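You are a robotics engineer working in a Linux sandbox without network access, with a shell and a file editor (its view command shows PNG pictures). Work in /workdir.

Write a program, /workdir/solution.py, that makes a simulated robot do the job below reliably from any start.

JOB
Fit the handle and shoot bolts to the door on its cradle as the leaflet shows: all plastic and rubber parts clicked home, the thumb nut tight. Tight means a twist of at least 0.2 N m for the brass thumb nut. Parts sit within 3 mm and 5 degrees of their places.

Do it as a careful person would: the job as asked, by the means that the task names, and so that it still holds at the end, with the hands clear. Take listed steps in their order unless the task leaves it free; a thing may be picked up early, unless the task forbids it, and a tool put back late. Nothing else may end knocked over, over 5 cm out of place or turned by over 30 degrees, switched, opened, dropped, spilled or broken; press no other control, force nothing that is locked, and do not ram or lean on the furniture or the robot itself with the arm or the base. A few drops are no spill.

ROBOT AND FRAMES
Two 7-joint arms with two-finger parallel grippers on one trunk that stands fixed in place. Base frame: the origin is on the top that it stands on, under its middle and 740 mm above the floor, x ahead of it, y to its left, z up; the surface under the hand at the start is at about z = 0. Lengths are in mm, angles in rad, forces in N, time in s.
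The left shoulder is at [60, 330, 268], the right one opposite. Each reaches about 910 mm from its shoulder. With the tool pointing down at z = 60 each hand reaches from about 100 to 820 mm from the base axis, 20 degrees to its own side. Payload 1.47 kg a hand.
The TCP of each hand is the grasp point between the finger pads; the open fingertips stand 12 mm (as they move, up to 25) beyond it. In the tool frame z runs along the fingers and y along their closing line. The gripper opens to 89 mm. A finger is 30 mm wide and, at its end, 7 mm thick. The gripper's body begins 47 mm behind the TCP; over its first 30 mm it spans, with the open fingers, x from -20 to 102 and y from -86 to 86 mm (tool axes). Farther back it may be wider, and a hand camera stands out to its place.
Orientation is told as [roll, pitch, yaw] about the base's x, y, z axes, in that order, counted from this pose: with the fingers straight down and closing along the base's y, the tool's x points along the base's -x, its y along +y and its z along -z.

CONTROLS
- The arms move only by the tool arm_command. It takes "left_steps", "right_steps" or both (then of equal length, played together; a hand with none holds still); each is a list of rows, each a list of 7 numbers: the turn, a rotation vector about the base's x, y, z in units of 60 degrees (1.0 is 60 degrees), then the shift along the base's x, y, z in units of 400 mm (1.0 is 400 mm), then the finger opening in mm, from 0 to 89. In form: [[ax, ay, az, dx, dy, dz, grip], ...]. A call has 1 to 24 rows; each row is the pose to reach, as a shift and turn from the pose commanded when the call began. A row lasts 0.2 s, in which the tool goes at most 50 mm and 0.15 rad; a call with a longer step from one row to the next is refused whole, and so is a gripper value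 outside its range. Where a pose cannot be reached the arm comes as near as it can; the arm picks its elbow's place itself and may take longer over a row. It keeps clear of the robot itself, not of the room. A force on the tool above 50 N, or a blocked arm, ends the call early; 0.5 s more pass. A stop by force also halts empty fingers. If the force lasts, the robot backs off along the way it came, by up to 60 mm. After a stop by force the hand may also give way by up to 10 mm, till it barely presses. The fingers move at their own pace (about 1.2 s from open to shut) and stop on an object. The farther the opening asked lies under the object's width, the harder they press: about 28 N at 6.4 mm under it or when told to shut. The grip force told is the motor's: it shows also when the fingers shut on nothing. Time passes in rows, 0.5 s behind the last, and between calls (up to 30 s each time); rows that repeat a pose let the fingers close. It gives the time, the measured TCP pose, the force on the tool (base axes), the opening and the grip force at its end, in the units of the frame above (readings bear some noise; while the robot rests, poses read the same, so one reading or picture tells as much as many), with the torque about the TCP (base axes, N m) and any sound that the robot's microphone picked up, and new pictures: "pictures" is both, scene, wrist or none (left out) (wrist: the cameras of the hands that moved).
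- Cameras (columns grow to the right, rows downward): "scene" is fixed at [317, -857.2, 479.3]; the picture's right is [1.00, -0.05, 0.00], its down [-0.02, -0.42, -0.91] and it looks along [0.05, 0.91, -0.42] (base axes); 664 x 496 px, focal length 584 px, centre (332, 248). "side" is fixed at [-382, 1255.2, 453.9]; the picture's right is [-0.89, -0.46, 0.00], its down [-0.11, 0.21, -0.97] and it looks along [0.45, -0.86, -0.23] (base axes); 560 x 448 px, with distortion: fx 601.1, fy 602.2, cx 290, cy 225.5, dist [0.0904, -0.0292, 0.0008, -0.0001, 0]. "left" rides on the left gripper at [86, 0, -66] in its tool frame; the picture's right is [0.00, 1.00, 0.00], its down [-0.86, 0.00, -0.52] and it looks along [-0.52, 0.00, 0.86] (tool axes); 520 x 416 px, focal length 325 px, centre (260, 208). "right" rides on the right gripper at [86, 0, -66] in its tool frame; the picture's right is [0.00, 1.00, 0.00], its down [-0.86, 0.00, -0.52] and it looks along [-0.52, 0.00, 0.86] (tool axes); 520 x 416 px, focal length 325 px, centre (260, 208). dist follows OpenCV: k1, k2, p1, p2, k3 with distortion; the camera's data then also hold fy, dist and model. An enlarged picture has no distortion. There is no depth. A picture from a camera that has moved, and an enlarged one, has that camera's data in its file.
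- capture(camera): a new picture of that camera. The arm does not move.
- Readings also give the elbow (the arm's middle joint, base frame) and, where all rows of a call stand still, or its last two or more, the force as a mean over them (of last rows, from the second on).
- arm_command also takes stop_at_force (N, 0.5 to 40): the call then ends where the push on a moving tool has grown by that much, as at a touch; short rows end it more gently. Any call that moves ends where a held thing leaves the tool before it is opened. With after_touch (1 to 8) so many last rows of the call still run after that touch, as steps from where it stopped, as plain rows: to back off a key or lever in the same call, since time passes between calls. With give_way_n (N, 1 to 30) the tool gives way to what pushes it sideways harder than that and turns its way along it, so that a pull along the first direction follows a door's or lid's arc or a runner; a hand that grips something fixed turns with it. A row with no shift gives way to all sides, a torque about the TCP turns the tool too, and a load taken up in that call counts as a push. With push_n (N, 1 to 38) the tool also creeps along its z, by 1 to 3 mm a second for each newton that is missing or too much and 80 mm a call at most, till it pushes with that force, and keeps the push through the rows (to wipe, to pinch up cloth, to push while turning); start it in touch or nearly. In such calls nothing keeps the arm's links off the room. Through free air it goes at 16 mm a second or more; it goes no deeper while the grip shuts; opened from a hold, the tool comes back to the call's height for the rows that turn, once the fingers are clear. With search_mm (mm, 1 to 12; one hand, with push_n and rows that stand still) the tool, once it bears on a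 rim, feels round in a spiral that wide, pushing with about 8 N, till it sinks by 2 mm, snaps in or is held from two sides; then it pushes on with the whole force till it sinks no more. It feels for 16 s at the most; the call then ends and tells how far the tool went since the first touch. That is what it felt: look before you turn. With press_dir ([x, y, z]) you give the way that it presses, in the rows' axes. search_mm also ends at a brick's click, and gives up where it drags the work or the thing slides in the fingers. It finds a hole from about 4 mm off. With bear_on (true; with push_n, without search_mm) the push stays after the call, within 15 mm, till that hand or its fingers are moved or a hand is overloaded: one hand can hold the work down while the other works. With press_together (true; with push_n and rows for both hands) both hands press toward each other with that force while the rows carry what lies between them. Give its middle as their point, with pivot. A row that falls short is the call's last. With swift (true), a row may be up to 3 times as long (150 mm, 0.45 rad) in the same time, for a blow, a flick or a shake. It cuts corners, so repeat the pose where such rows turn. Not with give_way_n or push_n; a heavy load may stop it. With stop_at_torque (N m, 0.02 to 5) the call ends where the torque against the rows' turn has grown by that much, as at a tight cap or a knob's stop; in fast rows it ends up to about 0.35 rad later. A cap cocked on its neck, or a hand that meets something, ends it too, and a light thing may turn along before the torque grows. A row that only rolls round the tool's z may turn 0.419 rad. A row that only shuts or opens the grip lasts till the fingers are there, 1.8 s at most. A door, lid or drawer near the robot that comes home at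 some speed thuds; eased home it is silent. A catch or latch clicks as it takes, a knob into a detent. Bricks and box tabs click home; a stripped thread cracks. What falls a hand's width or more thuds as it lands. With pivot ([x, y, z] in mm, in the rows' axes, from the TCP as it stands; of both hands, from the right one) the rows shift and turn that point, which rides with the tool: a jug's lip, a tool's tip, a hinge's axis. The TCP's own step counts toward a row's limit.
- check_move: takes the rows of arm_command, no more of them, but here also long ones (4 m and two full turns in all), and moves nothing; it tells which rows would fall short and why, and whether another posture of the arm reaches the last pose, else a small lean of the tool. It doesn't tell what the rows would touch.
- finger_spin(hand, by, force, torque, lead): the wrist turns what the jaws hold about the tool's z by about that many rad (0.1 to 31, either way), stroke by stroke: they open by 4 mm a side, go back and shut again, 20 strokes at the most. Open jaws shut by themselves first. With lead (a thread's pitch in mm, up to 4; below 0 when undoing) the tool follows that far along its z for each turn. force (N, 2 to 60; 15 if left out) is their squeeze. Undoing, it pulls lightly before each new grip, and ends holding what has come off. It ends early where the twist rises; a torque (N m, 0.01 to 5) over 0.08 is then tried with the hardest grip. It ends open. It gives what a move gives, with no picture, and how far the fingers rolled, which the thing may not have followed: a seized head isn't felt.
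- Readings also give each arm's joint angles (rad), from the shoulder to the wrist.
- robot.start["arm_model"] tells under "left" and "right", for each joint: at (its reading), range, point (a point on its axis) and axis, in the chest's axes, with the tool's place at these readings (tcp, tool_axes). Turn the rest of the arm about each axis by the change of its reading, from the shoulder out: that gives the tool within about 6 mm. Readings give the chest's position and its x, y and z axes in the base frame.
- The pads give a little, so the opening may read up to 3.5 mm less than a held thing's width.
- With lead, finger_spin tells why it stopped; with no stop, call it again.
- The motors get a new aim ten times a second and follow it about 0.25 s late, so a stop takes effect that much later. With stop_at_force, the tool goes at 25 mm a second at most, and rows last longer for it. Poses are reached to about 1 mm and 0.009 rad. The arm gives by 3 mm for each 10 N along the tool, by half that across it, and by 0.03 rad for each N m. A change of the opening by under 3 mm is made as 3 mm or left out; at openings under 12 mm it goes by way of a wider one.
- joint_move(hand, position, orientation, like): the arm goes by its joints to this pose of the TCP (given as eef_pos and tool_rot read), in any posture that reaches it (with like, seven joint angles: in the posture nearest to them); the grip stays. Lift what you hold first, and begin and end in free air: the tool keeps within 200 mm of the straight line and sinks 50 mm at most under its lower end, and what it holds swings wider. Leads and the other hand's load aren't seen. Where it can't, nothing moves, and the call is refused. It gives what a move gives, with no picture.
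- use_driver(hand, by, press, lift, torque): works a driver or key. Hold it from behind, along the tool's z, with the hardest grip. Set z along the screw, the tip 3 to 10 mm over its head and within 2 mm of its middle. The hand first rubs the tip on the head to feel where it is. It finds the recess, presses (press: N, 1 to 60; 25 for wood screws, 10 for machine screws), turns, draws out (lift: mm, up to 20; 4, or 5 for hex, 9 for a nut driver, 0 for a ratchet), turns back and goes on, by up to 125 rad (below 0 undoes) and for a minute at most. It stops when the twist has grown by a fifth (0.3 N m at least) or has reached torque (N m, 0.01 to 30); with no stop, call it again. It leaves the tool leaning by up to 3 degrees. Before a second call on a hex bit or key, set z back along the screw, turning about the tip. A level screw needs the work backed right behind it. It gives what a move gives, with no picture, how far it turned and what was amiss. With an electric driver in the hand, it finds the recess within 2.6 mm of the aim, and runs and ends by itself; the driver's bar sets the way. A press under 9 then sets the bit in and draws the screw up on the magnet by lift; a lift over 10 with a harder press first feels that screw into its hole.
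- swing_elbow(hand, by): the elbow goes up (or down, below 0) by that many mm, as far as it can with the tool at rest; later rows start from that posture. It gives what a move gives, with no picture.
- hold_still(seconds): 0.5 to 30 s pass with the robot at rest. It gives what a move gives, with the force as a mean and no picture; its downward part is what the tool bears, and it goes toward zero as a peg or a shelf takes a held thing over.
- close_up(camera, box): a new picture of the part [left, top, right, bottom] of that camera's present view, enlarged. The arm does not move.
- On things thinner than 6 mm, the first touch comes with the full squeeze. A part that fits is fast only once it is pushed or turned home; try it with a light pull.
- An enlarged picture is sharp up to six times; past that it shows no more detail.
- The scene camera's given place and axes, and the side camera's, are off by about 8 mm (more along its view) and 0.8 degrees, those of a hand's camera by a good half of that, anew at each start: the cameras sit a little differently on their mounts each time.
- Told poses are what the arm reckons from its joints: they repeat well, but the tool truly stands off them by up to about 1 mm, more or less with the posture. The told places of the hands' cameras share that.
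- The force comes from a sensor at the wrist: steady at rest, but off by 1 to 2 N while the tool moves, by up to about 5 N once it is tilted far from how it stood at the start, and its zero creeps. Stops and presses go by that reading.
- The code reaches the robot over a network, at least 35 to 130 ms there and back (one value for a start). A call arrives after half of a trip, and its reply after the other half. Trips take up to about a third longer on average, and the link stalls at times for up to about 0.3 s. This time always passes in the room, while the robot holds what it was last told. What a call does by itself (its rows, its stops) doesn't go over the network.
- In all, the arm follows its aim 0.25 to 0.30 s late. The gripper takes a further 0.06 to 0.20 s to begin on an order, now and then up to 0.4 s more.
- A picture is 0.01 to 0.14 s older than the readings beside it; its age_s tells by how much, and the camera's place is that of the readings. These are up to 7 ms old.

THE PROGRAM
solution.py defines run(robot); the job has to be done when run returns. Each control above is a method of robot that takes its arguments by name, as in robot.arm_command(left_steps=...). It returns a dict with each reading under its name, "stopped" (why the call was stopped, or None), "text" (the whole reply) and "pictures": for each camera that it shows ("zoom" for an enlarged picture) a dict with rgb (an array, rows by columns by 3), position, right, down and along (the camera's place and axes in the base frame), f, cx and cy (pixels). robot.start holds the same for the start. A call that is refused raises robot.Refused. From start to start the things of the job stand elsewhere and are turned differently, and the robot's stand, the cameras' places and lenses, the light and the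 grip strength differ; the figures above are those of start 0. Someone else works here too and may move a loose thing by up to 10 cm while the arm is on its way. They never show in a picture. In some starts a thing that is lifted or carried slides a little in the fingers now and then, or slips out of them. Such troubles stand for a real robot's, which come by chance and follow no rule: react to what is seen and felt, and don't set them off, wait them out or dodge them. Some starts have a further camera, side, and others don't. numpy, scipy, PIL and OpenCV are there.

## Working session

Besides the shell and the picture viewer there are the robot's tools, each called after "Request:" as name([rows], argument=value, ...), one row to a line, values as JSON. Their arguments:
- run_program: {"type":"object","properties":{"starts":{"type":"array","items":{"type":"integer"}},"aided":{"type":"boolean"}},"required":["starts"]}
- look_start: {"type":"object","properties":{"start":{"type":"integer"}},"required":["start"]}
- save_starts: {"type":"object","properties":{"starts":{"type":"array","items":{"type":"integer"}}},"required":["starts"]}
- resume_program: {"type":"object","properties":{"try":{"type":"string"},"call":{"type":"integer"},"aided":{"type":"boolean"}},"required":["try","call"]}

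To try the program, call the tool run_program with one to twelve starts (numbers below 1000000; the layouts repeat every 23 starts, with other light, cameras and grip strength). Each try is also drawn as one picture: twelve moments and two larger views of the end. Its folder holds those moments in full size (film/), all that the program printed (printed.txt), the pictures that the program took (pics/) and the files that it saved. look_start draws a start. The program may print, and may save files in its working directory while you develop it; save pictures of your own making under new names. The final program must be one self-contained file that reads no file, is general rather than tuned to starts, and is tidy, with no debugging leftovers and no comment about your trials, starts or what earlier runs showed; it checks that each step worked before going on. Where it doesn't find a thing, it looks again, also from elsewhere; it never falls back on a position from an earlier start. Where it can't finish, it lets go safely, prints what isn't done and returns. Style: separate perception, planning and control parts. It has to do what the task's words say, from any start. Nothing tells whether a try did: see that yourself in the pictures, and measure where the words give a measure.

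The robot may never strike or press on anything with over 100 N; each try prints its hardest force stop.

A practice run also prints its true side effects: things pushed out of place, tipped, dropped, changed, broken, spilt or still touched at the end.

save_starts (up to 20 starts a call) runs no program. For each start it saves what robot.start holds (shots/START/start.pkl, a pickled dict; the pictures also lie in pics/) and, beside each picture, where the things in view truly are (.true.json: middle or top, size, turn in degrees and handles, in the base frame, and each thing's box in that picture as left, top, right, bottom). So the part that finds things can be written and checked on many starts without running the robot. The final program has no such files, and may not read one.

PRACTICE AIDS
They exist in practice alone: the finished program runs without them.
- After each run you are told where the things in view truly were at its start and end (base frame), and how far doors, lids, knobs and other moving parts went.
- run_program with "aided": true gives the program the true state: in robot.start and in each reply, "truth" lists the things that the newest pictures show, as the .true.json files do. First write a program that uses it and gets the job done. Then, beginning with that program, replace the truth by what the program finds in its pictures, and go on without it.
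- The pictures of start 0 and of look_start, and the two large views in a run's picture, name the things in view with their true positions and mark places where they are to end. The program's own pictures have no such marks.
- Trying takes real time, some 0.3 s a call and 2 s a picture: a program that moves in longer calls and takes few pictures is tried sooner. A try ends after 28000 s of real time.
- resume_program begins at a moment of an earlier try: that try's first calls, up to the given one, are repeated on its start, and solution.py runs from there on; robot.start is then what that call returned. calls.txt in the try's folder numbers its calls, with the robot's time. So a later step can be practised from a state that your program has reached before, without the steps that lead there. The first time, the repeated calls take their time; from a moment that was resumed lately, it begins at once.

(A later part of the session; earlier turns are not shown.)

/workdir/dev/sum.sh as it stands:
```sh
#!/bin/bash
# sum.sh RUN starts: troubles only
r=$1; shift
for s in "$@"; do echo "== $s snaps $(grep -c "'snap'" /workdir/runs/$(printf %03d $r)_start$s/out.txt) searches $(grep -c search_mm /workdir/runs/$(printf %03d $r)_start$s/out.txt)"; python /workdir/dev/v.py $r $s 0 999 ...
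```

View /workdir/runs/033_start29/film.png

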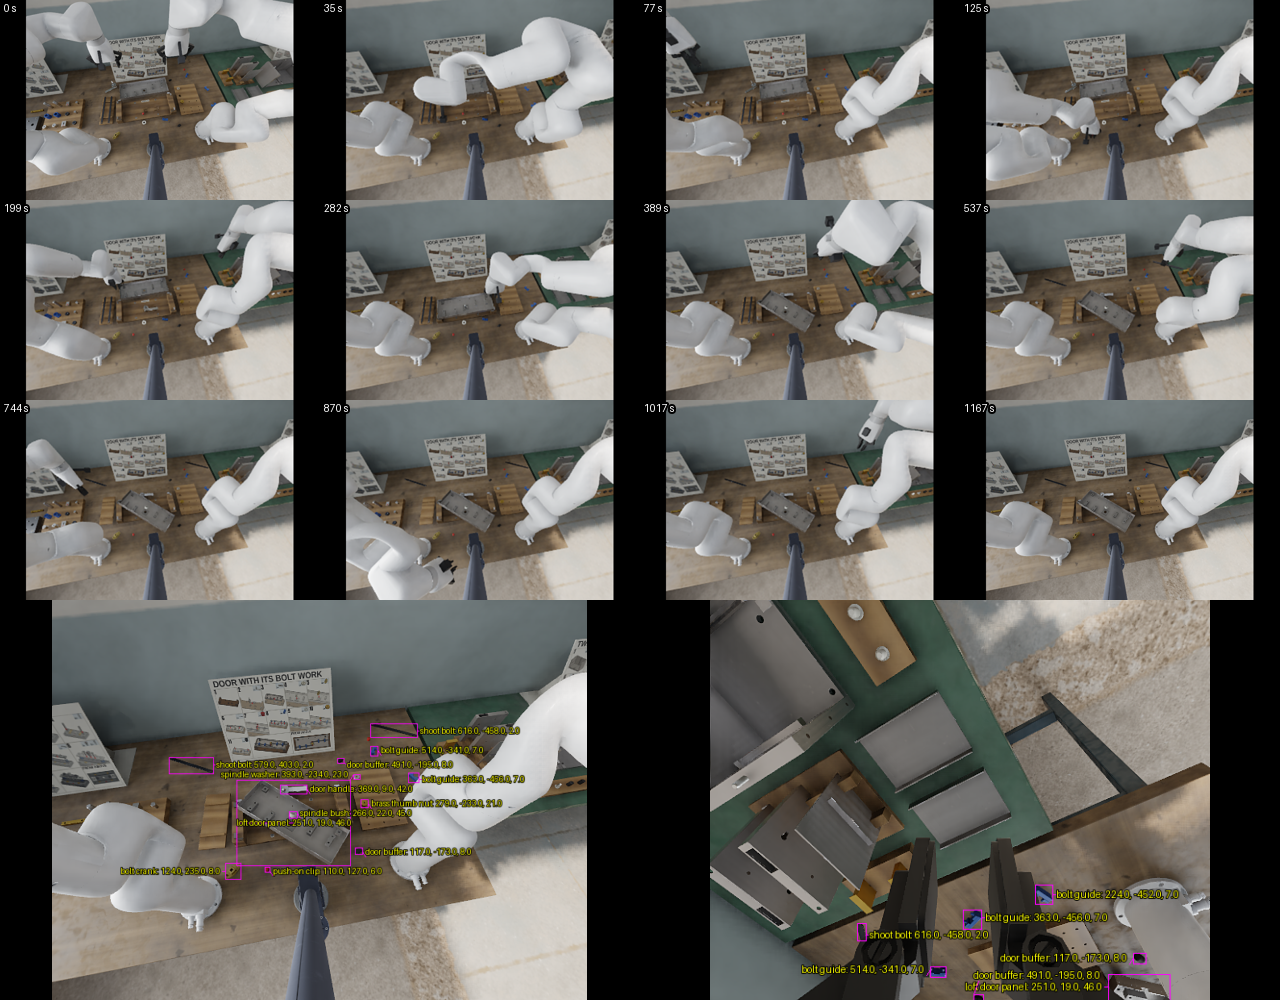

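```bash
cd /workdir && python dev/v.py 33 29 195 356 2 | cut -c1-250 | sed "s/{'head pan, tilt': \[[-0-9., ]*\]}//"
```

```text
#114 t195.2 joint  l 442.6,203.2,90.5 -0.002,0.002,-3.123 F0.3,-0.1,-0.1 g17.7/0  
#115 t199.1 joint  r 499.1,-543.4,200.9 0.001,0.0,-2.831 F-0.2,0.2,0.0 g0.0/21  
#116 t202.1 joint  r 448.6,-155.8,90.7 -0.002,0.0,0.019 F0.0,-0.2,0.2 g0.0/21  
#117 t203.4 arm_c  l 442.7,203.2,90.4 -0.002,0.0,-3.124 F0.3,-0.1,0.0 g17.7/0 r 448.5,-155.7,90.4 -0.003,0.002,0.021 F0.0,0.1,0.3 g18.1/0  
  > fit Fit([444.2 23.6 0.4 y1.2 t0.1] s0.81 n289) f072
  > fit Fit([446.8 23.2 0.1 y1.3 t0.2] s0.71 n266) f073
#120 t207.0 arm_c {saf: 6} l 440.0,202.9,30.1 0.007,-0.004,-3.124 F0.0,0.1,0.0 g17.7/0 r 451.4,-155.8,30.7 -0.003,0.002,0.019 F-0.1,0.1,0.1 g18.1/0  
#121 t208.6 arm_c  l 440.2,202.4,30.2 0.005,-0.003,-3.122 F0.8,-0.9,-0.1 g2.1/25 r 450.6,-155.2,30.8 -0.001,0.002,0.017 F-1.4,0.3,0.2 g2.1/24  
#122 t210.2 arm_c  l 440.5,202.3,41.6 0.005,-0.002,-3.121 F0.6,-0.6,-2.9 g2.1/25 r 451.5,-155.3,42.7 -0.002,0.002,0.019 F-1.1,0.5,-2.3 g2.1/25  
#123 t211.9 arm_c  l 439.6,203.0,141.0 0.007,-0.001,-3.124 F0.0,0.1,-0.1 g0.0/23 r 450.7,-155.7,141.3 -0.014,0.004,0.009 F-0.9,-0.1,-4.1 g6.8/28 STOP 5 (left hand): the held thing left the tool 
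#124 t216.6 arm_c {saf: 6} l 439.7,202.3,50.3 0.007,-0.003,-3.124 F0.1,0.1,0.9 g0.0/23 r 450.0,-156.9,49.5 -0.014,0.004,0.01 F0.0,1.0,-3.9 g2.5/24 STOP 20 (left hand): F 
#125 t217.8 arm_c  l 439.6,203.3,50.2 0.007,-0.003,-3.124 F-0.2,-0.1,-0.3 g18.1/0 r 450.4,-156.0,49.7 -0.014,0.004,0.01 F-0.1,0.1,0.1 g18.1/0  
#126 t219.0 arm_c  l 439.2,203.5,120.6 0.007,-0.001,-3.124 F0.3,-0.4,0.1 g18.1/0 r 450.2,-155.5,120.2 -0.012,0.002,0.012 F0.0,0.1,0.5 g18.1/0  
219 the door met something on its way
#127 t220.2 arm_c  l 438.9,203.5,185.5 0.007,-0.001,-3.124 F0.1,0.0,0.0 g18.1/0  
#128 t222.2 joint  l 462.5,558.1,258.8 0.002,0.003,-2.873 F-0.1,-0.4,0.5 g18.1/0  
#129 t223.9 joint  l 168.5,825.2,329.7 0.002,0.005,-2.616 F-0.2,-0.5,-0.4 g18.1/0  
#130 t224.8 arm_c  l 171.2,825.1,329.9 -0.007,-0.005,-2.62 F-0.2,-0.2,0.0 g18.1/0  
#131 t225.9 arm_c  r 450.1,-156.0,184.6 -0.014,0.002,0.012 F-0.4,0.1,0.0 g18.1/0  
#132 t228.2 joint  r 466.2,-12.0,430.1 -0.002,0.546,-1.049 F0.3,0.6,-0.5 g18.1/0  
  > find_door Fit([324.1 28.3 108.8 y-0.4 t0.2] s0.17 n749) f074
  > best_fit Fit([446.9 21.2 0.7 y0.5 t0.5] s0.77 n517) f075
228 == clear_cradle
#137 t231.3 joint  r 315.3,25.2,298.5 -0.003,0.55,0.002 F-0.1,0.7,0.0 g18.1/0  
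  scan 2.1s: bolt 0.65 [311,271,19] t0; bolt 0.66 [315,317,19] t0; crank 0.56 [126,234,8] t0; guide 0.73 [223,-451,7] t90; guide 0.74 [363,-455,7] t90; guide 0.40 [514,-336,10] t0; clip 0.85 [582,-336,6] t0; clip 1.00 [112,127,6] t0; thumb nut 0.69 [
231 == fit_parts handle (B[259.0 26.1 12.0 y-89.9 t0.0])
231 == inspect handle@[259.8 26.7 12.0 y-89.9 t0.0]
#142 t235.4 joint  r 254.2,-8.9,214.2 0.002,0.248,0.522 F-0.5,0.0,0.3 g18.1/0  
  > pose_from_one Fit([261.0 25.7 12.0 y-90.3 t0.3] s0.68 n341) f076 share (0.74) misfit 1.7
#144 t240.2 joint  r 233.3,41.5,204.7 0.002,-0.051,-1.047 F-0.2,0.0,0.2 g18.1/0  
  > pose_from_two Fit([261.1 25.5 12.5 y-90.5 t0.5] s0.65 n731) f077 f078 share (0.76 0.72) misfit 0.6
  > fit Fit([275.6 25.2 0.0 y0.0 t0.0] s0.56 n724) f079 f080
  seat shift [1.58 0.07 0.  ]
240 == carry_door [446.9 21.2 0.7 y0.5 t0.5] [274.0 25.1 52.0 y0.1 t0.0]
#146 t251.9 joint  r 449.2,-158.2,91.2 0.0,0.014,0.007 F-0.2,0.2,0.2 g18.1/0  
#147 t254.6 joint  l 483.4,553.2,198.4 0.002,0.002,-2.887 F0.2,-0.2,0.0 g18.1/0  
#148 t256.2 joint  l 444.5,201.3,91.5 -0.003,-0.006,-3.134 F0.0,0.0,0.1 g18.1/0  
#149 t257.8 arm_c  l 446.5,200.0,89.8 0.007,-0.007,-3.135 F0.1,-0.1,0.2 g18.1/0  
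#150 t258.6 arm_c  l 446.6,200.1,89.9 0.007,-0.007,-3.133 F0.0,-0.2,0.0 g18.1/0 r 449.2,-158.3,91.3 0.0,0.012,0.007 F0.0,0.2,0.1 g18.1/0  
  > fit Fit([445.4 21.4 0.6 y0.6 t0.5] s0.78 n282) f081
  > fit Fit([447.9 20.5 0.4 y0.6 t0.6] s0.68 n268) f082
#153 t262.2 arm_c {saf: 6} l 444.1,200.4,29.6 0.005,-0.016,-3.133 F-0.2,-0.2,0.1 g18.1/0 r 450.1,-158.5,30.3 -0.002,0.005,0.007 F-0.1,0.1,0.1 g18.1/0  
#154 t263.7 arm_c  l 443.8,199.8,29.8 0.002,-0.014,-3.131 F-0.6,-1.5,0.7 g2.1/24 r 449.9,-158.1,30.5 0.0,0.006,0.01 F-1.1,0.9,0.1 g2.1/24  
#155 t264.5 arm_c  l 443.7,199.5,41.2 0.002,-0.016,-3.131 F0.5,-1.0,-2.6 g2.1/24 r 449.4,-158.3,41.6 -0.002,0.006,0.009 F-0.2,1.0,-2.5 g2.1/25  
#156 t266.2 arm_c  l 444.2,199.6,142.4 0.002,-0.016,-3.131 F-0.2,-1.2,-2.3 g2.1/25 r 450.5,-157.7,143.1 -0.002,0.006,0.01 F-0.3,0.7,-2.9 g2.1/25  
#157 t268.5 arm_c  l 272.0,203.5,140.8 0.0,-0.003,-3.138 F0.3,-3.3,-2.5 g2.1/25 r 275.1,-154.3,141.3 0.004,-0.006,0.004 F-0.1,3.6,-2.9 g2.1/25  
  > fit Fit([273.9 24.5 109.7 y0.7 t0.5] s0.64 n307) f083 f084
#160 t269.6 arm_c  l 273.9,204.1,143.6 -0.004,-0.01,3.138 F0.0,-2.8,-2.4 g2.1/25 r 274.1,-153.6,142.8 0.005,0.002,-0.005 F-0.2,2.7,-3.0 g2.1/24  
#161 t273.3 arm_c {saf: 8} l 274.8,204.4,87.0 0.002,-0.019,3.136 F0.3,-1.2,-1.7 g2.1/25 r 275.2,-153.5,88.7 0.002,0.007,-0.005 F0.2,1.6,-0.7 g2.1/25 STOP 14 (right hand): F 
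#162 t274.4 arm_c {saf: 8} l 273.8,204.1,86.8 -0.002,-0.012,3.136 F0.2,-1.7,-1.4 g2.1/25 r 274.5,-153.4,89.6 0.0,0.0,-0.005 F0.8,1.2,-3.0 g2.1/25 STOP 2 (right hand): F 
#163 t275.6 arm_c  l 274.0,204.9,85.6 -0.01,-0.011,3.127 F0.1,-0.1,0.0 g18.1/0 r 273.3,-154.2,89.4 0.01,0.007,-0.005 F-0.1,-0.1,0.2 g18.1/0  
#164 t277.0 arm_c  l 274.0,204.8,156.7 -0.007,-0.005,3.129 F-0.1,-0.3,0.0 g18.1/0 r 273.7,-154.7,159.3 0.014,0.004,-0.005 F-0.1,0.1,0.0 g18.1/0  
#165 t279.6 joint  l 417.4,457.6,273.1 0.066,0.014,-2.946 F0.1,0.1,-0.2 g18.1/0  
#166 t282.1 joint  l 171.2,824.0,329.8 0.0,0.002,-2.618 F0.1,-0.3,0.0 g18.1/0  
#167 t283.7 arm_c  l 168.8,825.8,330.2 0.0,0.004,-2.618 F0.4,-0.2,0.5 g18.1/0  
#168 t286.2 joint  r 316.2,25.3,376.3 0.0,0.548,-0.005 F-0.3,0.5,0.3 g18.1/0  
  > find_door Fit([275.2 25.2 51.9 y-0.0 t0.3] s0.76 n648) f085
  > best_fit Fit([275.2 25.2 51.9 y-0.0 t0.3] s0.76 n648) f086
286 done: lay the door on the cradle
286 == fit_parts bush (B[260.6 26.2 58.0 y0.1 t0.0]) 
286 == inspect bush@[177.3 50.7 5.0 y0.0 t0.1]
#173 t292.5 joint  r 170.7,49.2,116.9 0.0,0.252,-2.88 F-0.1,-0.4,-0.2 g18.1/0  
  > pose_from_one Fit([176.0 50.6 5.0 y0.0 t0.2] s0.88 n190) f087 share (0.94) misfit 1.3
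  < journey (2.83 Grip(r [168.0 50.6 29.6 y0.0 t179.8] w26/42 room3.9 hold[0.0, -8.0, -1.0]) Grip(r [252.9 28.2 85.0 y-14.9 t180.0] w26/35 room1.5 hold[-0.0, -8.0, -1.0] -> [260.6 26.2 60.5 y-104.9 t0.0])) 0.6s
#175 t294.2 arm_c  r 169.8,48.8,147.0 0.0,0.252,-2.878 F-0.3,-0.5,-0.5 g18.1/0  
#176 t295.4 joint  r 168.2,50.3,84.3 0.0,0.002,3.14 F-0.2,0.1,-0.2 g18.1/0  
#177 t296.9 arm_c  r 168.2,50.4,84.6 -0.002,0.002,3.14 F-0.1,0.0,0.1 g42.0/0  
  > fit Fit([175.8 51.1 5.0 y-90.0 t0.2] s0.97 n27) f088 share (1.00) misfit 0.5
#179 t300.0 arm_c {saf: 5} r 167.8,51.1,29.7 -0.002,0.002,3.14 F-0.1,0.0,0.3 g42.0/0  
#180 t301.5 arm_c  r 167.8,51.2,29.9 -0.002,0.002,3.14 F-0.3,0.0,0.4 g26.0/28  
#181 t302.3 arm_c  r 167.9,50.4,59.4 -0.002,0.002,3.14 F0.0,0.0,0.0 g26.0/27  
#182 t304.2 arm_c  r 168.0,51.4,123.9 -0.002,0.002,3.14 F-0.3,0.0,0.0 g26.0/27  
#183 t305.5 joint  r 253.2,28.4,181.2 0.003,-0.002,2.878 F-0.4,-0.1,0.0 g26.0/28  
#184 t306.3 arm_c  r 252.9,28.3,152.1 -0.002,0.0,2.88 F-0.2,0.0,0.2 g26.0/28  
  > pose_in_hand Fit([260.8 25.1 126.8 y-105.1 t0.3] s0.58 n162) f089 share (0.79) misfit 1.3
  > fit Fit([259.7 25.3 12.0 y-90.0 t0.0] s0.70 n138) f090 share (0.69) misfit 0.1
  seat shift [-0.91 -0.87  0.  ]
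#186 t307.6 arm_c  r 251.4,28.4,139.8 0.0,-0.002,2.88 F-0.3,0.1,0.0 g26.0/28  
#187 t308.6 arm_c {saf: 3} r 251.6,28.6,132.9 0.009,0.0,2.888 F-0.3,0.0,0.2 g26.0/28  
#188 t311.4 arm_c {saf: 3} r 253.0,27.9,92.9 0.0,0.0,2.881 F0.0,-1.5,1.7 g9.7/28 STOP 11 (right hand): F 
#189 t312.9 arm_c {'push_n': 6, 'give_way_n': 1.5} r 253.2,28.0,92.8 -0.002,0.0,2.885 F-0.2,-0.7,4.1 g9.7/28  
#190 t313.7 arm_c  r 253.2,28.0,92.8 -0.002,0.0,2.885 F-0.1,-1.8,2.9 g9.7/28  
314 == recover right
#191 t314.5 arm_c  r 252.4,26.0,118.1 0.002,-0.005,2.88 F-0.4,-0.4,-7.3 g8.0/28  
  < placement Grip(r [440.2 23.2 31.3 y-14.9 t179.8] w10/19 room5.7 hold[-1.0, -8.4, -0.2]) 0.1s
#192 t315.9 arm_c  r 253.3,27.4,187.0 0.0,-0.005,2.88 F-0.2,0.0,-6.9 g8.0/28  
#193 t316.7 arm_c  r 252.0,26.7,183.5 -0.002,0.0,2.88 F-0.3,-0.1,-6.8 g8.0/28  
#194 t318.2 joint  r 428.9,26.5,81.5 0.005,-0.005,2.878 F0.2,-0.4,-5.1 g8.0/28 stopped (right hand): the force on the tool passed its limit at 66 N (the readings are from after the stop) {'head pan, tilt': [-0.185, 1.087], 'heard': 'snap'}
  < placement Grip(r [442.9 26.7 31.3 y-44.9 t179.8] w10/19 room5.7 hold[-1.0, -8.4, -0.2]) 0.1s
#195 t319.7 joint  r 443.6,30.5,81.4 -0.004,-0.005,2.36 F-5.3,-0.8,11.6 g8.4/28  
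#196 t320.6 arm_c  r 444.3,29.9,81.2 -0.003,-0.004,2.361 F-9.3,-2.3,27.4 g8.0/28  
#197 t321.4 arm_c  r 444.3,30.0,81.2 -0.005,-0.002,2.361 F-8.5,-1.6,26.6 g8.0/27  
  < placement Grip(r [446.9 28.4 31.3 y-74.9 t179.8] w10/19 room5.7 hold[-1.0, -8.4, -0.2]) 0.1s
#198 t322.9 joint  r 448.2,32.4,81.6 -0.004,0.0,1.842 F-3.6,-0.7,11.7 g11.2/28  
#199 t323.7 arm_c  r 448.7,31.8,81.5 -0.002,-0.01,1.834 F-5.3,0.6,25.9 g11.2/28  
#200 t324.5 arm_c  r 448.2,32.5,81.4 -0.005,0.0,1.836 F-6.9,-1.0,26.7 g11.2/28  
#201 t325.6 arm_c {saf: 3} r 448.6,32.4,81.9 -0.005,-0.003,1.838 F0.6,0.4,-6.1 g8.0/26 STOP 2 (right hand): F 
#202 t327.0 arm_c  r 448.6,32.6,80.9 -0.007,-0.004,1.836 F-0.2,-0.1,0.0 g19.6/0  
#203 t328.0 arm_c  r 447.9,32.2,135.9 -0.005,-0.003,1.836 F-0.3,0.1,-0.1 g19.6/0  
328 the fingers don't hold the bush as they should
328 == inspect bush@[449.9 24.1 56.6 y-164.8 t0.4]
#204 t329.3 joint  r 446.3,30.7,167.4 0.003,0.25,2.094 F-0.9,-0.6,-0.1 g19.6/0  
  > pose_from_one Fit([450.3 24.3 56.6 y-164.8 t0.5] s0.29 n190) f091 share (0.70) misfit 0.4
#206 t332.6 joint  r 471.6,36.9,165.2 0.002,-0.052,-2.616 F-0.3,0.0,0.1 g19.6/0  
  > pose_from_two Fit([450.1 25.5 47.2 y0.1 t5.0] s0.52 n353) f092 f093 share (0.90 0.40) misfit 10.6
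  < journey (1.05 Grip(r [449.9 27.3 72.0 y105.0 t175.0] w26/42 room45.2 hold[0.0, 4.0, -1.0]) Grip(r [260.6 30.2 85.0 y90.1 t180.0] w26/35 room1.5 hold[0.0, 4.0, -1.0] -> [260.6 26.2 60.5 y0.1 t0.0])) 0.7s
#208 t336.4 joint  r 450.0,27.7,126.6 -0.007,0.087,-1.304 F-0.1,0.1,-0.1 g19.6/0  
#209 t337.7 arm_c  r 449.9,27.7,126.6 -0.007,0.087,-1.306 F-0.2,-0.1,0.0 g41.6/0  
  > fit Fit([450.6 25.7 47.1 y15.6 t5.0] s0.68 n192) f094 share (0.84) misfit 0.6
#211 t340.7 arm_c {saf: 5} r 450.7,27.3,71.7 -0.007,0.087,-1.306 F0.0,0.1,-0.1 g41.6/0  
#212 t342.1 arm_c  r 450.3,27.5,72.4 -0.012,0.091,-1.305 F0.0,-0.1,1.0 g25.3/28  
#213 t343.1 arm_c  r 450.2,26.8,101.2 -0.017,0.092,-1.307 F0.1,0.3,-5.4 g25.3/28  
#214 t344.9 joint  r 260.3,29.7,151.1 0.002,-0.004,-1.569 F-0.2,-0.1,-5.4 g25.3/27  
  > pose_in_hand Fit([260.9 25.6 126.1 y0.1 t0.2] s0.65 n150) f095 share (0.88) misfit 0.6
  > fit Fit([260.6 26.2 12.0 y-89.9 t0.0] s0.03 n134) f096 share (0.00) misfit 0.0
  seat shift [0. 0. 0.]
#216 t346.1 arm_c  r 260.0,31.3,139.9 0.0,0.002,-1.569 F-0.4,-0.1,-5.2 g25.3/28  
#217 t347.2 arm_c {saf: 3} r 260.5,29.6,130.9 0.0,0.002,-1.569 F-0.3,-0.1,-5.1 g25.3/28  
#218 t349.0 arm_c {saf: 3} r 260.5,31.0,117.1 0.009,0.0,-1.569 F-0.3,-0.1,0.0 g25.3/28 STOP 6 (right hand): F {'head pan, tilt': [-0.185, 1.087], 'heard': 'pop'}
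#219 t350.5 arm_c {'push_n': 6, 'give_way_n': 1.5} r 260.6,29.9,116.0 0.009,0.0,-1.569 F-0.5,-0.1,0.1 g25.3/28  
#220 t351.3 arm_c  r 260.6,30.0,116.0 0.009,0.0,-1.569 F-0.4,-0.2,0.0 g25.3/28  
#221 t353.2 arm_c {saf: 3} r 260.5,30.6,97.2 0.009,0.0,-1.569 F-0.3,-0.1,0.6 g25.3/28 STOP 7 (right hand): F 
```

```bash
cd /workdir && bash dev/sum.sh 33 25 | sed "s/{'head pan, tilt': \[[-0-9., ]*\]}//" | head -150; grep -n "TRUNK_PLATE =" -B2 -A22 src/20_shapes.py
```

```text
== 25 snaps 9 searches 0
122 the left arm was stopped: stopped (left hand): the held thing left the tool; the commanded pose is now the measured one
127   < inspect False 16.5s
373 the fingers did not shut on the bush as they should
378   < inspect False 1.8s
#359 t563.5 arm_c {'push_n': 25, 'give_way_n': 2} r 236.7,25.7,109.0 -0.005,0.019,-2.353 F-2.2,-1.8,24.6 g0.0/22  {'heard': 'snap, pop'}
885 the right arm was stopped: stopped (right hand): the held thing left the tool; the commanded pose is now the measured one
890   < inspect False 1.5s
908   < inspect False 1.0s
922   < inspect False 1.3s
937   < inspect False 1.2s
952   < inspect False 1.3s
961 == make_room washer@[253.8 -16.4 55.5 y-0.0 t2.5] (B[259.2 25.3 82.0 y0.1 t0.0])
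966 == make_room washer@[254.5 -15.9 53.8 y73.7 t6.1] (B[259.2 25.3 82.0 y0.1 t0.0])
966   < shove None 0.4s
966   < shove False 0.4s
966 no way was found to take the washer
973 == make_room washer@[254.1 -16.1 55.0 y0.0 t1.8] (B[259.2 25.3 82.0 y0.1 t0.0])
973   < shove (left [255.8 -5.1 84.9 y60.0 t159.9] [-10.0, -17.3, 0.0]) 3.1s
      2 994   < inspect False 1.2s
1012   < inspect False 1.3s
1033   < inspect False 1.4s
1046 == make_room washer@[253.2 -17.8 55.9 y89.0 t2.6] (B[259.2 25.3 82.0 y0.1 t0.0])
1053 == make_room washer@[253.6 -17.2 54.7 y-106.4 t3.2] (B[259.2 25.3 82.0 y0.1 t0.0])
1053   < shove (left [258.3 -4.3 85.2 y64.6 t156.5] [-20.0, -34.6, 0.0]) 1.9s
1074   < inspect False 1.4s
      2 1085   < inspect False 1.5s
1127 == make_room washer@[253.7 -17.5 55.0 y-0.0 t2.3] (B[259.2 25.3 82.0 y0.1 t0.0])
1132 == make_room washer@[253.4 -17.4 54.6 y-0.1 t3.9] (B[259.2 25.3 82.0 y0.1 t0.0])
1132   < shove (left [258.5 -4.7 84.9 y64.6 t156.5] [-10.0, -17.3, 0.0]) 1.9s
1154 == make_room washer@[249.5 -23.0 48.1 y-39.4 t40.5] (B[259.2 25.3 82.0 y0.1 t0.0])
1154   < shove None 0.5s
1154   < shove False 0.5s
1154 no way was found to take the washer
1160 == make_room washer@[252.8 -20.2 55.6 y74.3 t5.4] (B[259.2 25.3 82.0 y0.1 t0.0])
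1160   < shove (left [250.5 -6.2 84.9 y165.0 t156.5] [-5.2, -19.3, 0.0]) 2.8s
1180   < inspect False 1.2s
1189   < inspect False 1.0s
1198   < inspect False 0.9s
1222   < inspect False 1.5s
1258 the fingers did not shut on the washer as they should
1263   < inspect False 1.3s
1293   < inspect False 1.4s
1348   < inspect False 1.3s
1375   < inspect False 1.2s
1383   < inspect False 1.1s
1400   < inspect False 1.4s
1415   < inspect False 1.3s
1450   < inspect False 1.1s
1457   < inspect False 0.9s
1476   < inspect False 0.7s
1502   < inspect False 1.2s
1520 == make_room washer@[562.0 -64.5 1.4 y-0.0 t0.0] (B[259.2 25.3 82.0 y0.1 t0.0])
1536   < inspect False 0.8s
      2 1571   < inspect False 1.1s
1688   < inspect False 1.3s
1705   < inspect False 0.8s
1756 == make_room washer@[340.4 162.0 22.7 y90.2 t40.6] (B[259.2 25.3 82.0 y0.1 t0.0])
1762   < inspect False 1.4s
1774   < inspect False 1.3s
1842   < inspect False 1.0s
1910   < inspect False 1.4s
1953   < inspect False 1.8s
1987 the fingers did not shut on the washer as they should
1992   < inspect False 1.6s
2009   < inspect False 1.7s
2246 the thumb nut resists 0.26 N m, 0.5 mm above its seat
250-DOOR, CRADLE, BOARD = door_shape(), cradle_shape(), board_shape()
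251-RACK, LEAFLET, OTHER_KIT = rack_shape(), leaflet_shape(), other_kit_shape()
252:TRUNK_PLATE = Shape().box(0, 76, -28, 28, 85, 120).solids  # the fingers can reach under it
253-
254-
255-def fingertip(gap):
256-    """How far the fingertips stand beyond the TCP at this opening."""
257-    return np.sqrt(55.0 ** 2 - (gap / 2 - 9) ** 2) - 29.3
258-
259-
260-def finger_boxes(gap, sweep=0.0):
261-    """The fingers, then their links, as boxes in the tool frame; sweep adds what opening them covers."""
262-    tip, boxes = fingertip(gap), []
263-    for half_width, y0, y1, z0, z1 in ((13, 0, 7, -1.1, 0), (15, 0, 7, -3, -1.1), (16, 0, 7, -39, -3),
264-                                       (8, 7, 13.5, -40, -9), (15, 2, 19, -66, -39), (7, 19, 35, -70, -47),
265-                                       (7, 35, 51, -84, -60)):
266-        for k in (-1, 1):
267-            sides = sorted((k * (gap / 2 + y0), k * (gap / 2 + y1 + sweep / 2)))
268-            boxes.append((-half_width, half_width, *sides, tip + z0, tip + z1))
269-    return boxes
270-
271-
272-HAND_BOXES = [(-21, 31, -50, 50, -80, -47), (-37, 37, -50, 50, -160, -80), (-52, -37, -17, 17, -122, -80),
273-              (73, 95, -13, 13, -92, -65), (95, 110, -13, 13, -98, -76), (37, 73, -5, 5, -122, -92),
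274-              (-45, 45, -50, 50, -260, -160)]
```

```bash
cd /workdir && bash dev/sum.sh 33 11 32 24 27 | sed "s/{'head pan, tilt': \[[-0-9., ]*\]}//" | grep -v "STOP [0-9]* (.* hand): F *$" | head -80; grep -h "thumb nut resists" runs/033*/out.txt
```

```text
== 11 snaps 9 searches 1
1021 the thumb nut resists 0.33 N m, 0.5 mm above its seat
      2 1059   < lower False 0.0s
== 32 snaps 9 searches 1
143 the left arm was stopped: stopped (left hand): the held thing left the tool; the commanded pose is now the measured one
471 == make_room guide@[149.7 -232.4 7.0 y-133.3 t89.9] (B[239.3 -4.8 70.2 y0.1 t0.0] B[239.2 65.2 70.2 y0.1 t0.0] B[279.5 -
477 == make_room guide@[149.7 -232.4 7.7 y-133.2 t90.2] (B[239.3 -4.8 70.2 y0.1 t0.0] B[239.2 65.2 70.2 y0.1 t0.0] B[279.5 -
477   < shove (right [151.9 -264.0 26.3 y-0.0 t139.9] [0.0, 20.0, 0.0]) 2.0s
706 there is no free way for the left hand
706 == make_room guide@[146.3 -214.9 7.2 y-138.5 t91.7] (B[279.6 -214.8 70.2 y0.1 t0.0])
706   < shove (right [148.3 -248.0 25.3 y-0.0 t139.9] [0.0, 20.0, 0.0]) 2.1s
1011 the thumb nut resists 0.32 N m, 0.4 mm above its seat
      2 1072   < lower False 0.0s
== 24 snaps 9 searches 4
455 == make_room guide@[339.4 -397.0 7.0 y-11.8 t90.0] (B[239.5 -102.9 70.2 y0.1 t0.0] B[239.3 -32.9 70.2 y0.1 t0.0] B[279.8
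460 == make_room guide@[339.2 -397.5 8.4 y-12.0 t90.5] (B[239.5 -102.9 70.2 y0.1 t0.0] B[239.3 -32.9 70.2 y0.1 t0.0] B[279.8
629 == make_room guide@[170.8 -368.9 7.0 y108.0 t90.0] (B[239.3 -32.9 70.2 y0.1 t0.0] B[279.8 -242.8 70.2 y0.1 t0.0] B[279.9
#437 t682.1 joint  r 495.9,-152.2,118.4 -0.623,0.623,-2.614 F-1.3,-1.4,0.4 g0.0/14 stopped (right hand): the held thing left the tool {'heard': 'thud'
683 the right arm was stopped: stopped (right hand): the held thing left the tool; the commanded pose is now the measured one
688   < inspect False 2.4s
688 == make_room guide@[339.2 -397.5 8.4 y-12.0 t90.5] (B[239.3 -32.9 70.2 y0.1 t0.0] B[279.8 -242.8 70.2 y0.1 t0.0] B[279.9
688   < shove (right [310.6 -397.8 35.5 y-90.0 t154.8] [90.0, 0.0, 0.0]) 2.0s
711 == make_room guide@[428.9 -386.1 8.4 y14.9 t89.4] (B[239.3 -32.9 70.2 y0.1 t0.0] B[279.8 -242.8 70.2 y0.1 t0.0] B[279.9 
711   < shove (right [461.4 -392.2 28.3 y-105.0 t180.0] [-19.3, 5.2, 0.0]) 2.5s
1000 == make_room washer@[520.7 -604.1 -0.3 y-120.0 t0.3] (B[261.3 -175.4 82.0 y0.1 t0.0])
1000   < shove (right [499.7 -604.1 26.9 y90.0 t180.0] [20.0, 0.0, 0.0]) 17.2s
      2 1062   < lower False 0.0s
1102 the fingers don't hold the thumb nut as they should
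1291 the thumb nut resists 0.26 N m, 0.4 mm above its seat
== 27 snaps 9 searches 0
165 the fingers don't hold the handle as they should
#297 t469.8 arm_c {'push_n': 25, 'give_way_n': 2} r 231.5,-370.5,110.3 0.0,-0.117,2.62 F-4.0,-0.8,24.3 g0.0/22  {'heard': 'pop, snap'}
528 the right hand did not get there: stopped in row 1 (right hand): the held thing left the tool; the commanded pose is now the measured one
534   < inspect False 2.4s
772 == make_room washer@[555.9 -390.5 -0.3 y-0.0 t0.0] (B[260.2 -373.9 82.0 y-0.1 t0.0])
778   < inspect False 0.9s
998 the thumb nut resists 0.30 N m, -0.5 mm above its seat
the thumb nut resists 0.33 N m, 0.5 mm above its seat
the thumb nut resists 0.26 N m, 0.4 mm above its seat
the thumb nut resists 0.26 N m, 0.5 mm above its seat
the thumb nut resists 0.30 N m, -0.5 mm above its seat
the thumb nut resists 0.32 N m, 0.4 mm above its seat
```

```bash
cd /workdir && python dev/v.py 33 25 855 975 1 | sed "s/{'head pan, tilt': \[[-0-9., ]*\]}//" | cut -c1-330; echo ......; python dev/v.py 33 25 1975 2075 1 | sed "s/{'head pan, tilt': \[[-0-9., ]*\]}//" | cut -c1-330
```

```text
  > pose_in_hand Fit([281.1 -116.2 106.2 y-0.0 t0.5] s0.61 n199) f177 share (0.98) misfit 0.9
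  > fit Fit([274.8 24.1 52.0 y0.0 t0.0] s0.67 n151) f178
  seat shift [-0.69 -0.57  0.  ]
#568 t860.5 arm_c {saf: 3} r 279.3,-96.7,93.4 -0.002,-0.44,-1.567 F0.3,1.1,0.2 g38.1/27 STOP 4 (right hand): F
  > fit Fit([279.6 -116.6 71.7 y0.0 t0.4] s0.65 n190) f179 share (1.00) misfit 1.0
  > fit Fit([274.8 23.8 51.9 y0.0 t0.0] s0.60 n108) f180
  seat shift [-0.77 -0.93  0.  ]
862 == press guide@[279.6 -116.6 71.7 y0.0 t0.4] B[279.8 -116.2 70.2 y0.1 t0.0]
862   < touch (right [279.8 -116.2 108.0 y90.0 t180.0]) 0.0s
#575 t870.0 arm_c {'push_n': 13, 'give_way_n': 2} r 279.6,-115.9,107.6 0.004,0.0,-1.571 F-0.7,1.6,10.0 g0.0/22  {'heard': 'snap'}
872 done: click the guides home
872 == fit_parts washer (B[259.2 25.3 82.0 y0.1 t0.0])
872 == inspect washer@[430.0 -238.3 20.7 y0.0 t0.1]
  > pose_from_one Fit([430.7 -239.4 20.7 y0.0 t0.2] s0.77 n165) f181 share (1.00) misfit 1.3
  < journey (0.51 Grip(r [431.1 -237.5 44.9 y75.0 t179.8] w22/38 room5.2 hold[0.0, 2.0, -1.5]) Grip(r [257.2 25.3 109.2 y-179.9 t180.0] w22/31 room9.5 hold[-0.0, 2.0, -1.5] -> [259.2 25.3 85.0 y90.1 t0.0])) 1.0s
  > fit Fit([430.9 -239.6 20.7 y-15.0 t0.2] s0.87 n162) f182 share (1.00) misfit 0.4
#586 t884.6 joint  r 260.3,23.6,175.4 -0.002,-0.004,-0.023 F0.0,0.3,0.1 g0.0/23 stopped (right hand): the held thing left the tool
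885 == recover right
885 the right arm was stopped: stopped (right hand): the held thing left the tool; the commanded pose is now the measured one
885 == inspect washer@[262.0 23.5 103.8 y88.7 t0.3]
  > pose_from_one Fit([257.6 24.9 97.7 y0.0 t0.0] s0.24 n161) f183 share (0.01) misfit 7.7
  > pose_from_two Fit([253.9 25.4 107.7 y91.7 t27.7] s0.30 n331) f184 f185 share (0.02 0.50) misfit 13.7
  scan 0.2s: thumb nut 0.79 [500,-259,6] t0; ?bush 0.24 [334,41,25] t90; ?bush 0.23 [335,12,25] t90; ?bush 0.22 [378,-136,15] t90; ?bush 0.25 [347,203,72] t90; ?bush 0.19 [588,382,11] t53; washer 0.28 [511,351,1] t0; buffer 0.71 [152,-100,8] t90; buffer 0.76 [575,-259,8] t90; ?buffer 0.17 [511,-560,10] t50; ?buffer 0.19 [680,-56
890   < inspect False 1.5s
  scan 0.3s: thumb nut 0.79 [500,-259,6] t0; ?bush 0.24 [334,41,25] t90; ?bush 0.23 [335,12,25] t90; ?bush 0.22 [378,-136,15] t90; ?bush 0.25 [347,203,72] t90; ?bush 0.19 [588,382,11] t53; washer 0.28 [511,351,1] t0; buffer 0.71 [152,-100,8] t90; buffer 0.76 [575,-259,8] t90; ?buffer 0.17 [511,-560,10] t50; ?buffer 0.19 [680,-56
894 == inspect washer@[510.7 351.1 -0.3 y-0.0 t0.0]
  > pose_from_one Fit([501.7 350.1 -0.3 y-0.0 t0.0] s0.06 n172) f186 share (0.00) misfit 9.0
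  > pose_from_two Fit([517.2 357.3 -6.5 y-76.0 t44.5] s0.06 n343) f187 f188 share (0.01 0.00) misfit 16.7
  scan 0.1s: thumb nut 0.79 [500,-259,6] t0; ?bush 0.24 [334,41,25] t90; ?bush 0.23 [335,12,25] t90; ?bush 0.22 [378,-136,15] t90; ?bush 0.25 [347,203,72] t90; ?bush 0.19 [588,382,11] t53; buffer 0.71 [152,-100,8] t90; buffer 0.76 [575,-259,8] t90; ?buffer 0.17 [511,-560,10] t50; ?buffer 0.19 [680,-560,8] t90; ?buffer 0.19 [572,
908   < inspect False 1.0s
  scan 0.3s: thumb nut 0.79 [500,-259,6] t0; ?bush 0.24 [334,41,25] t90; ?bush 0.23 [335,12,25] t90; ?bush 0.22 [378,-136,15] t90; ?bush 0.25 [347,203,72] t90; ?bush 0.19 [588,382,11] t53; buffer 0.71 [152,-100,8] t90; buffer 0.76 [575,-259,8] t90; ?buffer 0.17 [511,-560,10] t50; ?buffer 0.19 [680,-560,8] t90; ?buffer 0.19 [572,
917 == inspect washer@[235.9 71.8 73.7 y-0.0 t0.0]
  > pose_from_one Fit([220.6 72.6 53.7 y0.0 t0.0] s0.11 n124) f189 share (0.39) misfit 25.2
  > pose_from_two Fit([229.7 75.3 73.1 y77.6 t43.2] s0.16 n294) f190 f191 share (0.23 0.67) misfit 13.3
  scan 0.2s: thumb nut 0.79 [500,-259,6] t0; ?bush 0.24 [334,41,25] t90; ?bush 0.23 [335,12,25] t90; ?bush 0.22 [378,-136,15] t90; ?bush 0.25 [347,203,72] t90; ?bush 0.19 [588,382,11] t53; buffer 0.71 [152,-100,8] t90; buffer 0.76 [575,-259,8] t90; ?buffer 0.17 [511,-560,10] t50; ?buffer 0.19 [680,-560,8] t90; ?buffer 0.19 [572,
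922   < inspect False 1.3s
  scan 0.3s: thumb nut 0.79 [500,-259,6] t0; ?bush 0.24 [334,41,25] t90; ?bush 0.23 [335,12,25] t90; ?bush 0.22 [378,-136,15] t90; ?bush 0.25 [347,203,72] t90; ?bush 0.19 [588,382,11] t53; buffer 0.71 [152,-100,8] t90; buffer 0.76 [575,-259,8] t90; ?buffer 0.17 [511,-560,10] t50; ?buffer 0.19 [680,-560,8] t90; ?buffer 0.19 [572,
928 == inspect washer@[387.1 -149.3 1.7 y-0.0 t0.0]
  > pose_from_one Fit([394.5 -158.0 -0.3 y0.0 t0.0] s0.03 n172) f192 share (0.00) misfit 11.7
  > pose_from_two Fit([383.3 -144.0 15.8 y-77.0 t44.1] s0.04 n334) f193 f194 share (0.00 0.00) misfit 22.5
  scan 0.2s: thumb nut 0.79 [500,-259,6] t0; ?bush 0.24 [334,41,25] t90; ?bush 0.23 [335,12,25] t90; ?bush 0.22 [378,-136,15] t90; ?bush 0.25 [347,203,72] t90; ?bush 0.19 [588,382,11] t53; buffer 0.71 [152,-100,8] t90; buffer 0.76 [575,-259,8] t90; ?buffer 0.17 [511,-560,10] t50; ?buffer 0.19 [680,-560,8] t90; ?buffer 0.19 [572,
937   < inspect False 1.2s
  scan 0.3s: thumb nut 0.79 [500,-259,6] t0; ?bush 0.24 [334,41,25] t90; ?bush 0.23 [335,12,25] t90; ?bush 0.22 [378,-136,15] t90; ?bush 0.25 [347,203,72] t90; ?bush 0.19 [588,382,11] t53; buffer 0.71 [152,-100,8] t90; buffer 0.76 [575,-259,8] t90; ?buffer 0.17 [511,-560,10] t50; ?buffer 0.19 [680,-560,8] t90; ?buffer 0.19 [572,
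947 == inspect washer@[236.3 136.3 73.7 y-0.0 t0.0]
  > pose_from_one Fit([236.2 147.2 53.7 y-0.0 t0.0] s0.29 n85) f195 share (0.37) misfit 22.8
  > pose_from_two Fit([227.0 148.1 67.7 y-152.9 t27.1] s0.29 n283) f196 f197 share (0.51 0.45) misfit 19.5
  scan 0.2s: thumb nut 0.79 [500,-259,6] t0; ?bush 0.24 [334,41,25] t90; ?bush 0.23 [335,12,25] t90; ?bush 0.22 [378,-136,15] t90; ?bush 0.25 [347,203,72] t90; ?bush 0.19 [588,382,11] t53; buffer 0.71 [152,-100,8] t90; buffer 0.76 [575,-259,8] t90; ?buffer 0.17 [511,-560,10] t50; ?buffer 0.19 [680,-560,8] t90; ?buffer 0.19 [572,
952   < inspect False 1.3s
  scan 0.5s: thumb nut 0.79 [500,-259,6] t0; ?bush 0.24 [334,41,25] t90; ?bush 0.23 [335,12,25] t90; ?bush 0.22 [378,-136,15] t90; ?bush 0.25 [347,203,72] t90; ?bush 0.19 [588,382,11] t53; buffer 0.71 [152,-100,8] t90; buffer 0.76 [575,-259,8] t90; ?buffer 0.17 [511,-560,10] t50; ?buffer 0.19 [680,-560,8] t90; ?buffer 0.19 [572,
956 == inspect washer@[253.8 -16.1 53.6 y0.0 t0.2]
  > pose_from_one Fit([254.2 -16.5 53.6 y-0.1 t0.2] s0.74 n161) f198 share (0.46) misfit 0.6
  > pose_from_two Fit([253.8 -16.4 55.5 y-0.0 t2.5] s0.72 n334) f199 f200 share (0.45 0.94) misfit 2.4
  < journey (inf None None) 1.2s
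961 == make_room washer@[253.8 -16.4 55.5 y-0.0 t2.5] (B[259.2 25.3 82.0 y0.1 t0.0])
961 == inspect washer@[253.8 -16.4 55.5 y-0.0 t2.5]
  > pose_from_one Fit([254.4 -16.1 55.5 y-0.6 t2.6] s0.79 n172) f201 share (1.00) misfit 0.6
  > pose_from_two Fit([254.5 -15.9 53.8 y73.7 t6.1] s0.69 n319) f202 f203 share (1.00 0.92) misfit 2.8
  < journey (inf None None) 1.3s
966 == make_room washer@[254.5 -15.9 53.8 y73.7 t6.1] (B[259.2 25.3 82.0 y0.1 t0.0])
966 == shove washer@[254.5 -15.9 53.8 y73.7 t6.1]
966   < shove None 0.4s
966   < shove False 0.4s
966 no way was found to take the washer
966 == inspect washer@[254.5 -15.9 53.8 y73.7 t6.1]
  > pose_from_one Fit([254.3 -16.2 53.7 y70.5 t6.2] s0.80 n157) f204 share (0.72) misfit 0.4
  > pose_from_two Fit([254.1 -16.1 55.0 y0.0 t1.8] s0.77 n316) f205 f206 share (0.63 0.95) misfit 2.1
  < journey (inf None None) 1.1s
973 == make_room washer@[254.1 -16.1 55.0 y0.0 t1.8] (B[259.2 25.3 82.0 y0.1 t0.0])
973 == shove washer@[254.1 -16.1 55.0 y0.0 t1.8]
973   < shove (left [255.8 -5.1 84.9 y60.0 t159.9] [-10.0, -17.3, 0.0]) 3.1s
......
  > fit Fit([246.6 -37.9 57.9 y75.8 t178.2] s0.52 n172) f332 share (0.48) misfit 0.7
1986 == recover right
1987 the fingers did not shut on the washer as they should
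1987 == inspect washer@[246.7 -38.5 54.9 y-0.0 t1.7]
  > pose_from_one Fit([249.4 -28.6 53.7 y0.0 t0.0] s0.08 n172) f333 share (0.19) misfit 10.5
  > pose_from_two Fit([247.0 -42.5 55.8 y-0.0 t0.4] s0.11 n343) f334 f335 share (0.15 0.23) misfit 4.1
  scan 0.2s: thumb nut 0.79 [500,-259,6] t0; ?bush 0.24 [334,41,25] t90; ?bush 0.23 [335,12,25] t90; ?bush 0.22 [378,-136,15] t90; ?bush 0.19 [588,382,11] t53; buffer 0.71 [152,-100,8] t90; buffer 0.76 [575,-259,8] t90; ?buffer 0.17 [511,-560,10] t50; ?buffer 0.19 [680,-560,8] t90; ?buffer 0.19 [572,355,8] t90; ?handle 0.28 [142
1992   < inspect False 1.6s
  scan 0.3s: thumb nut 0.79 [500,-259,6] t0; ?bush 0.24 [334,41,25] t90; ?bush 0.23 [335,12,25] t90; ?bush 0.22 [378,-136,15] t90; ?bush 0.19 [588,382,11] t53; buffer 0.71 [152,-100,8] t90; buffer 0.76 [575,-259,8] t90; ?buffer 0.17 [511,-560,10] t50; ?buffer 0.19 [680,-560,8] t90; ?buffer 0.19 [572,355,8] t90; ?handle 0.28 [142
  scan 0.4s: thumb nut 0.79 [500,-259,6] t0; ?bush 0.24 [334,41,25] t90; ?bush 0.23 [335,12,25] t90; ?bush 0.22 [378,-136,15] t90; ?bush 0.19 [588,382,11] t53; buffer 0.71 [152,-100,8] t90; buffer 0.76 [575,-259,8] t90; ?buffer 0.17 [511,-560,10] t50; ?buffer 0.19 [680,-560,8] t90; ?buffer 0.19 [572,355,8] t90; ?handle 0.28 [142
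  scan 0.3s: thumb nut 0.79 [500,-259,6] t0; ?bush 0.24 [334,41,25] t90; ?bush 0.23 [335,12,25] t90; ?bush 0.22 [378,-136,15] t90; ?bush 0.19 [588,382,11] t53; buffer 0.71 [152,-100,8] t90; buffer 0.76 [575,-259,8] t90; ?buffer 0.17 [511,-560,10] t50; ?buffer 0.19 [680,-560,8] t90; ?buffer 0.19 [572,355,8] t90; ?handle 0.28 [142
2003 == inspect washer@[285.5 -162.5 73.7 y0.0 t0.0]
  > pose_from_one Fit([285.2 -162.9 73.7 y-0.0 t0.0] s0.12 n163) f336 share (0.37) misfit 0.5
  > pose_from_two Fit([282.2 -158.0 66.4 y-92.6 t29.1] s0.35 n98) f337 f338 share (0.22 0.63) misfit 14.2
  scan 0.4s: thumb nut 0.79 [500,-259,6] t0; ?bush 0.24 [334,41,25] t90; ?bush 0.23 [335,12,25] t90; ?bush 0.22 [378,-136,15] t90; ?bush 0.19 [588,382,11] t53; buffer 0.71 [152,-100,8] t90; buffer 0.76 [575,-259,8] t90; ?buffer 0.17 [511,-560,10] t50; ?buffer 0.19 [680,-560,8] t90; ?buffer 0.19 [572,355,8] t90; ?handle 0.28 [142
2009   < inspect False 1.7s
  scan 0.4s: thumb nut 0.79 [500,-259,6] t0; ?bush 0.24 [334,41,25] t90; ?bush 0.23 [335,12,25] t90; ?bush 0.22 [378,-136,15] t90; ?bush 0.19 [588,382,11] t53; buffer 0.71 [152,-100,8] t90; buffer 0.76 [575,-259,8] t90; ?buffer 0.17 [511,-560,10] t50; ?buffer 0.19 [680,-560,8] t90; ?buffer 0.19 [572,355,8] t90; ?handle 0.28 [142
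  scan 0.6s: thumb nut 0.79 [500,-259,6] t0; ?bush 0.24 [334,41,25] t90; ?bush 0.23 [335,12,25] t90; ?bush 0.22 [378,-136,15] t90; ?bush 0.19 [588,382,11] t53; buffer 0.71 [152,-100,8] t90; buffer 0.76 [575,-259,8] t90; ?buffer 0.17 [511,-560,10] t50; ?buffer 0.19 [680,-560,8] t90; ?buffer 0.19 [572,355,8] t90; ?handle 0.28 [142
  scan 0.5s: thumb nut 0.79 [500,-259,6] t0; ?bush 0.24 [334,41,25] t90; ?bush 0.23 [335,12,25] t90; ?bush 0.22 [378,-136,15] t90; ?bush 0.19 [588,382,11] t53; buffer 0.71 [152,-100,8] t90; buffer 0.76 [575,-259,8] t90; ?buffer 0.17 [511,-560,10] t50; ?buffer 0.19 [680,-560,8] t90; ?buffer 0.19 [572,355,8] t90; ?handle 0.28 [142
2028 == inspect washer@[250.8 -21.9 53.7 y0.0 t0.1]
  > pose_from_one Fit([251.2 -22.0 53.6 y0.1 t0.3] s0.75 n160) f339 share (0.65) misfit 0.4
  > pose_from_two Fit([250.9 -22.1 55.3 y-0.0 t2.6] s0.73 n338) f340 f341 share (0.68 0.88) misfit 2.2
  < journey (10.72 Grip(l [247.9 -18.9 83.9 y-30.8 t162.5] w22/29 room0.6 hold[0.0, 11.7, -1.3]) Grip(l [256.0 27.2 113.7 y-29.9 t162.0] w22/31 room3.2 hold[-0.0, 11.7, -1.3] -> [259.2 25.3 88.0 y-119.9 t180.0])) 1.1s
  > fit Fit([250.8 -21.4 58.3 y-120.5 t177.5] s0.71 n121) f342 share (0.85) misfit 0.6
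  > pose_in_hand Fit([258.8 25.6 125.7 y-120.1 t179.9] s0.73 n124) f343 share (0.91) misfit 0.3
  > fit Fit([260.5 25.5 66.0 y180.0 t0.1] s0.71 n247) f344 share (0.69) misfit 0.4
  seat shift [1.21 0.22 0.  ]
#1755 t2050.4 arm_c {saf: 3} l 257.9,26.9,111.9 0.002,-0.312,2.616 F-0.3,0.1,2.7 g20.8/28 STOP 5 (left hand): F
  > fit Fit([260.1 25.9 85.1 y-120.0 t179.7] s0.84 n143) f345 share (0.95) misfit 0.5
  > fit Fit([260.7 25.8 66.0 y179.9 t0.1] s0.73 n189) f346 share (0.76) misfit 0.4
  seat shift [1.43 0.41 0.  ]
2053 done: put the washer on
2053 == fit_parts thumb nut (B[259.2 25.3 85.0 y0.1 t0.0]) 
2053 == inspect thumb nut@[500.4 -258.7 -0.0 y-0.0 t0.0]
  > pose_from_one Fit([503.4 -258.5 0.0 y-0.0 t0.1] s0.73 n136) f347 share (0.99) misfit 3.0
  < journey (0.97 Grip(l [501.5 -255.2 29.3 y-60.0 t170.0] w25/41 room1.8 hold[-0.0, 0.7, 4.1]) Grip(l [261.9 28.0 120.8 y-134.9 t170.0] w25/34 room7.7 hold[-0.0, 0.7, 4.1] -> [259.2 25.3 91.5 y135.1 t0.0])) 0.9s
  > fit Fit([503.2 -258.6 -0.0 y-150.0 t0.0] s0.78 n174) f348 share (0.98) misfit 0.2
  > pose_in_hand Fit([261.4 25.2 122.4 y134.9 t0.2] s0.80 n134) f349 share (0.93) misfit 1.8
  > fit Fit([261.8 25.0 66.0 y179.8 t0.2] s0.78 n162) f350 share (0.84) misfit 0.3
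  seat shift [ 2.57 -0.36  0.  ]
#1771 t2070.2 arm_c {saf: 3} l 262.5,27.6,119.9 0.0,0.176,0.789 F0.0,-0.2,2.7 g24.3/28 STOP 4 (left hand): F
  > fit Fit([261.5 24.9 91.1 y135.1 t0.1] s0.80 n174) f351 share (0.89) misfit 0.4
  > fit Fit([261.8 25.1 66.0 y179.7 t0.2] s0.78 n152) f352 share (0.81) misfit 0.3
  seat shift [ 2.54 -0.26  0.  ]
2072 == tighten thumb nut@[261.5 24.9 91.1 y135.1 t0.1] B[261.8 25.1 85.0 y0.1 t0.0]
2072   < touch (left [261.5 24.9 120.7 y-150.0 t180.0]) 0.0s
```

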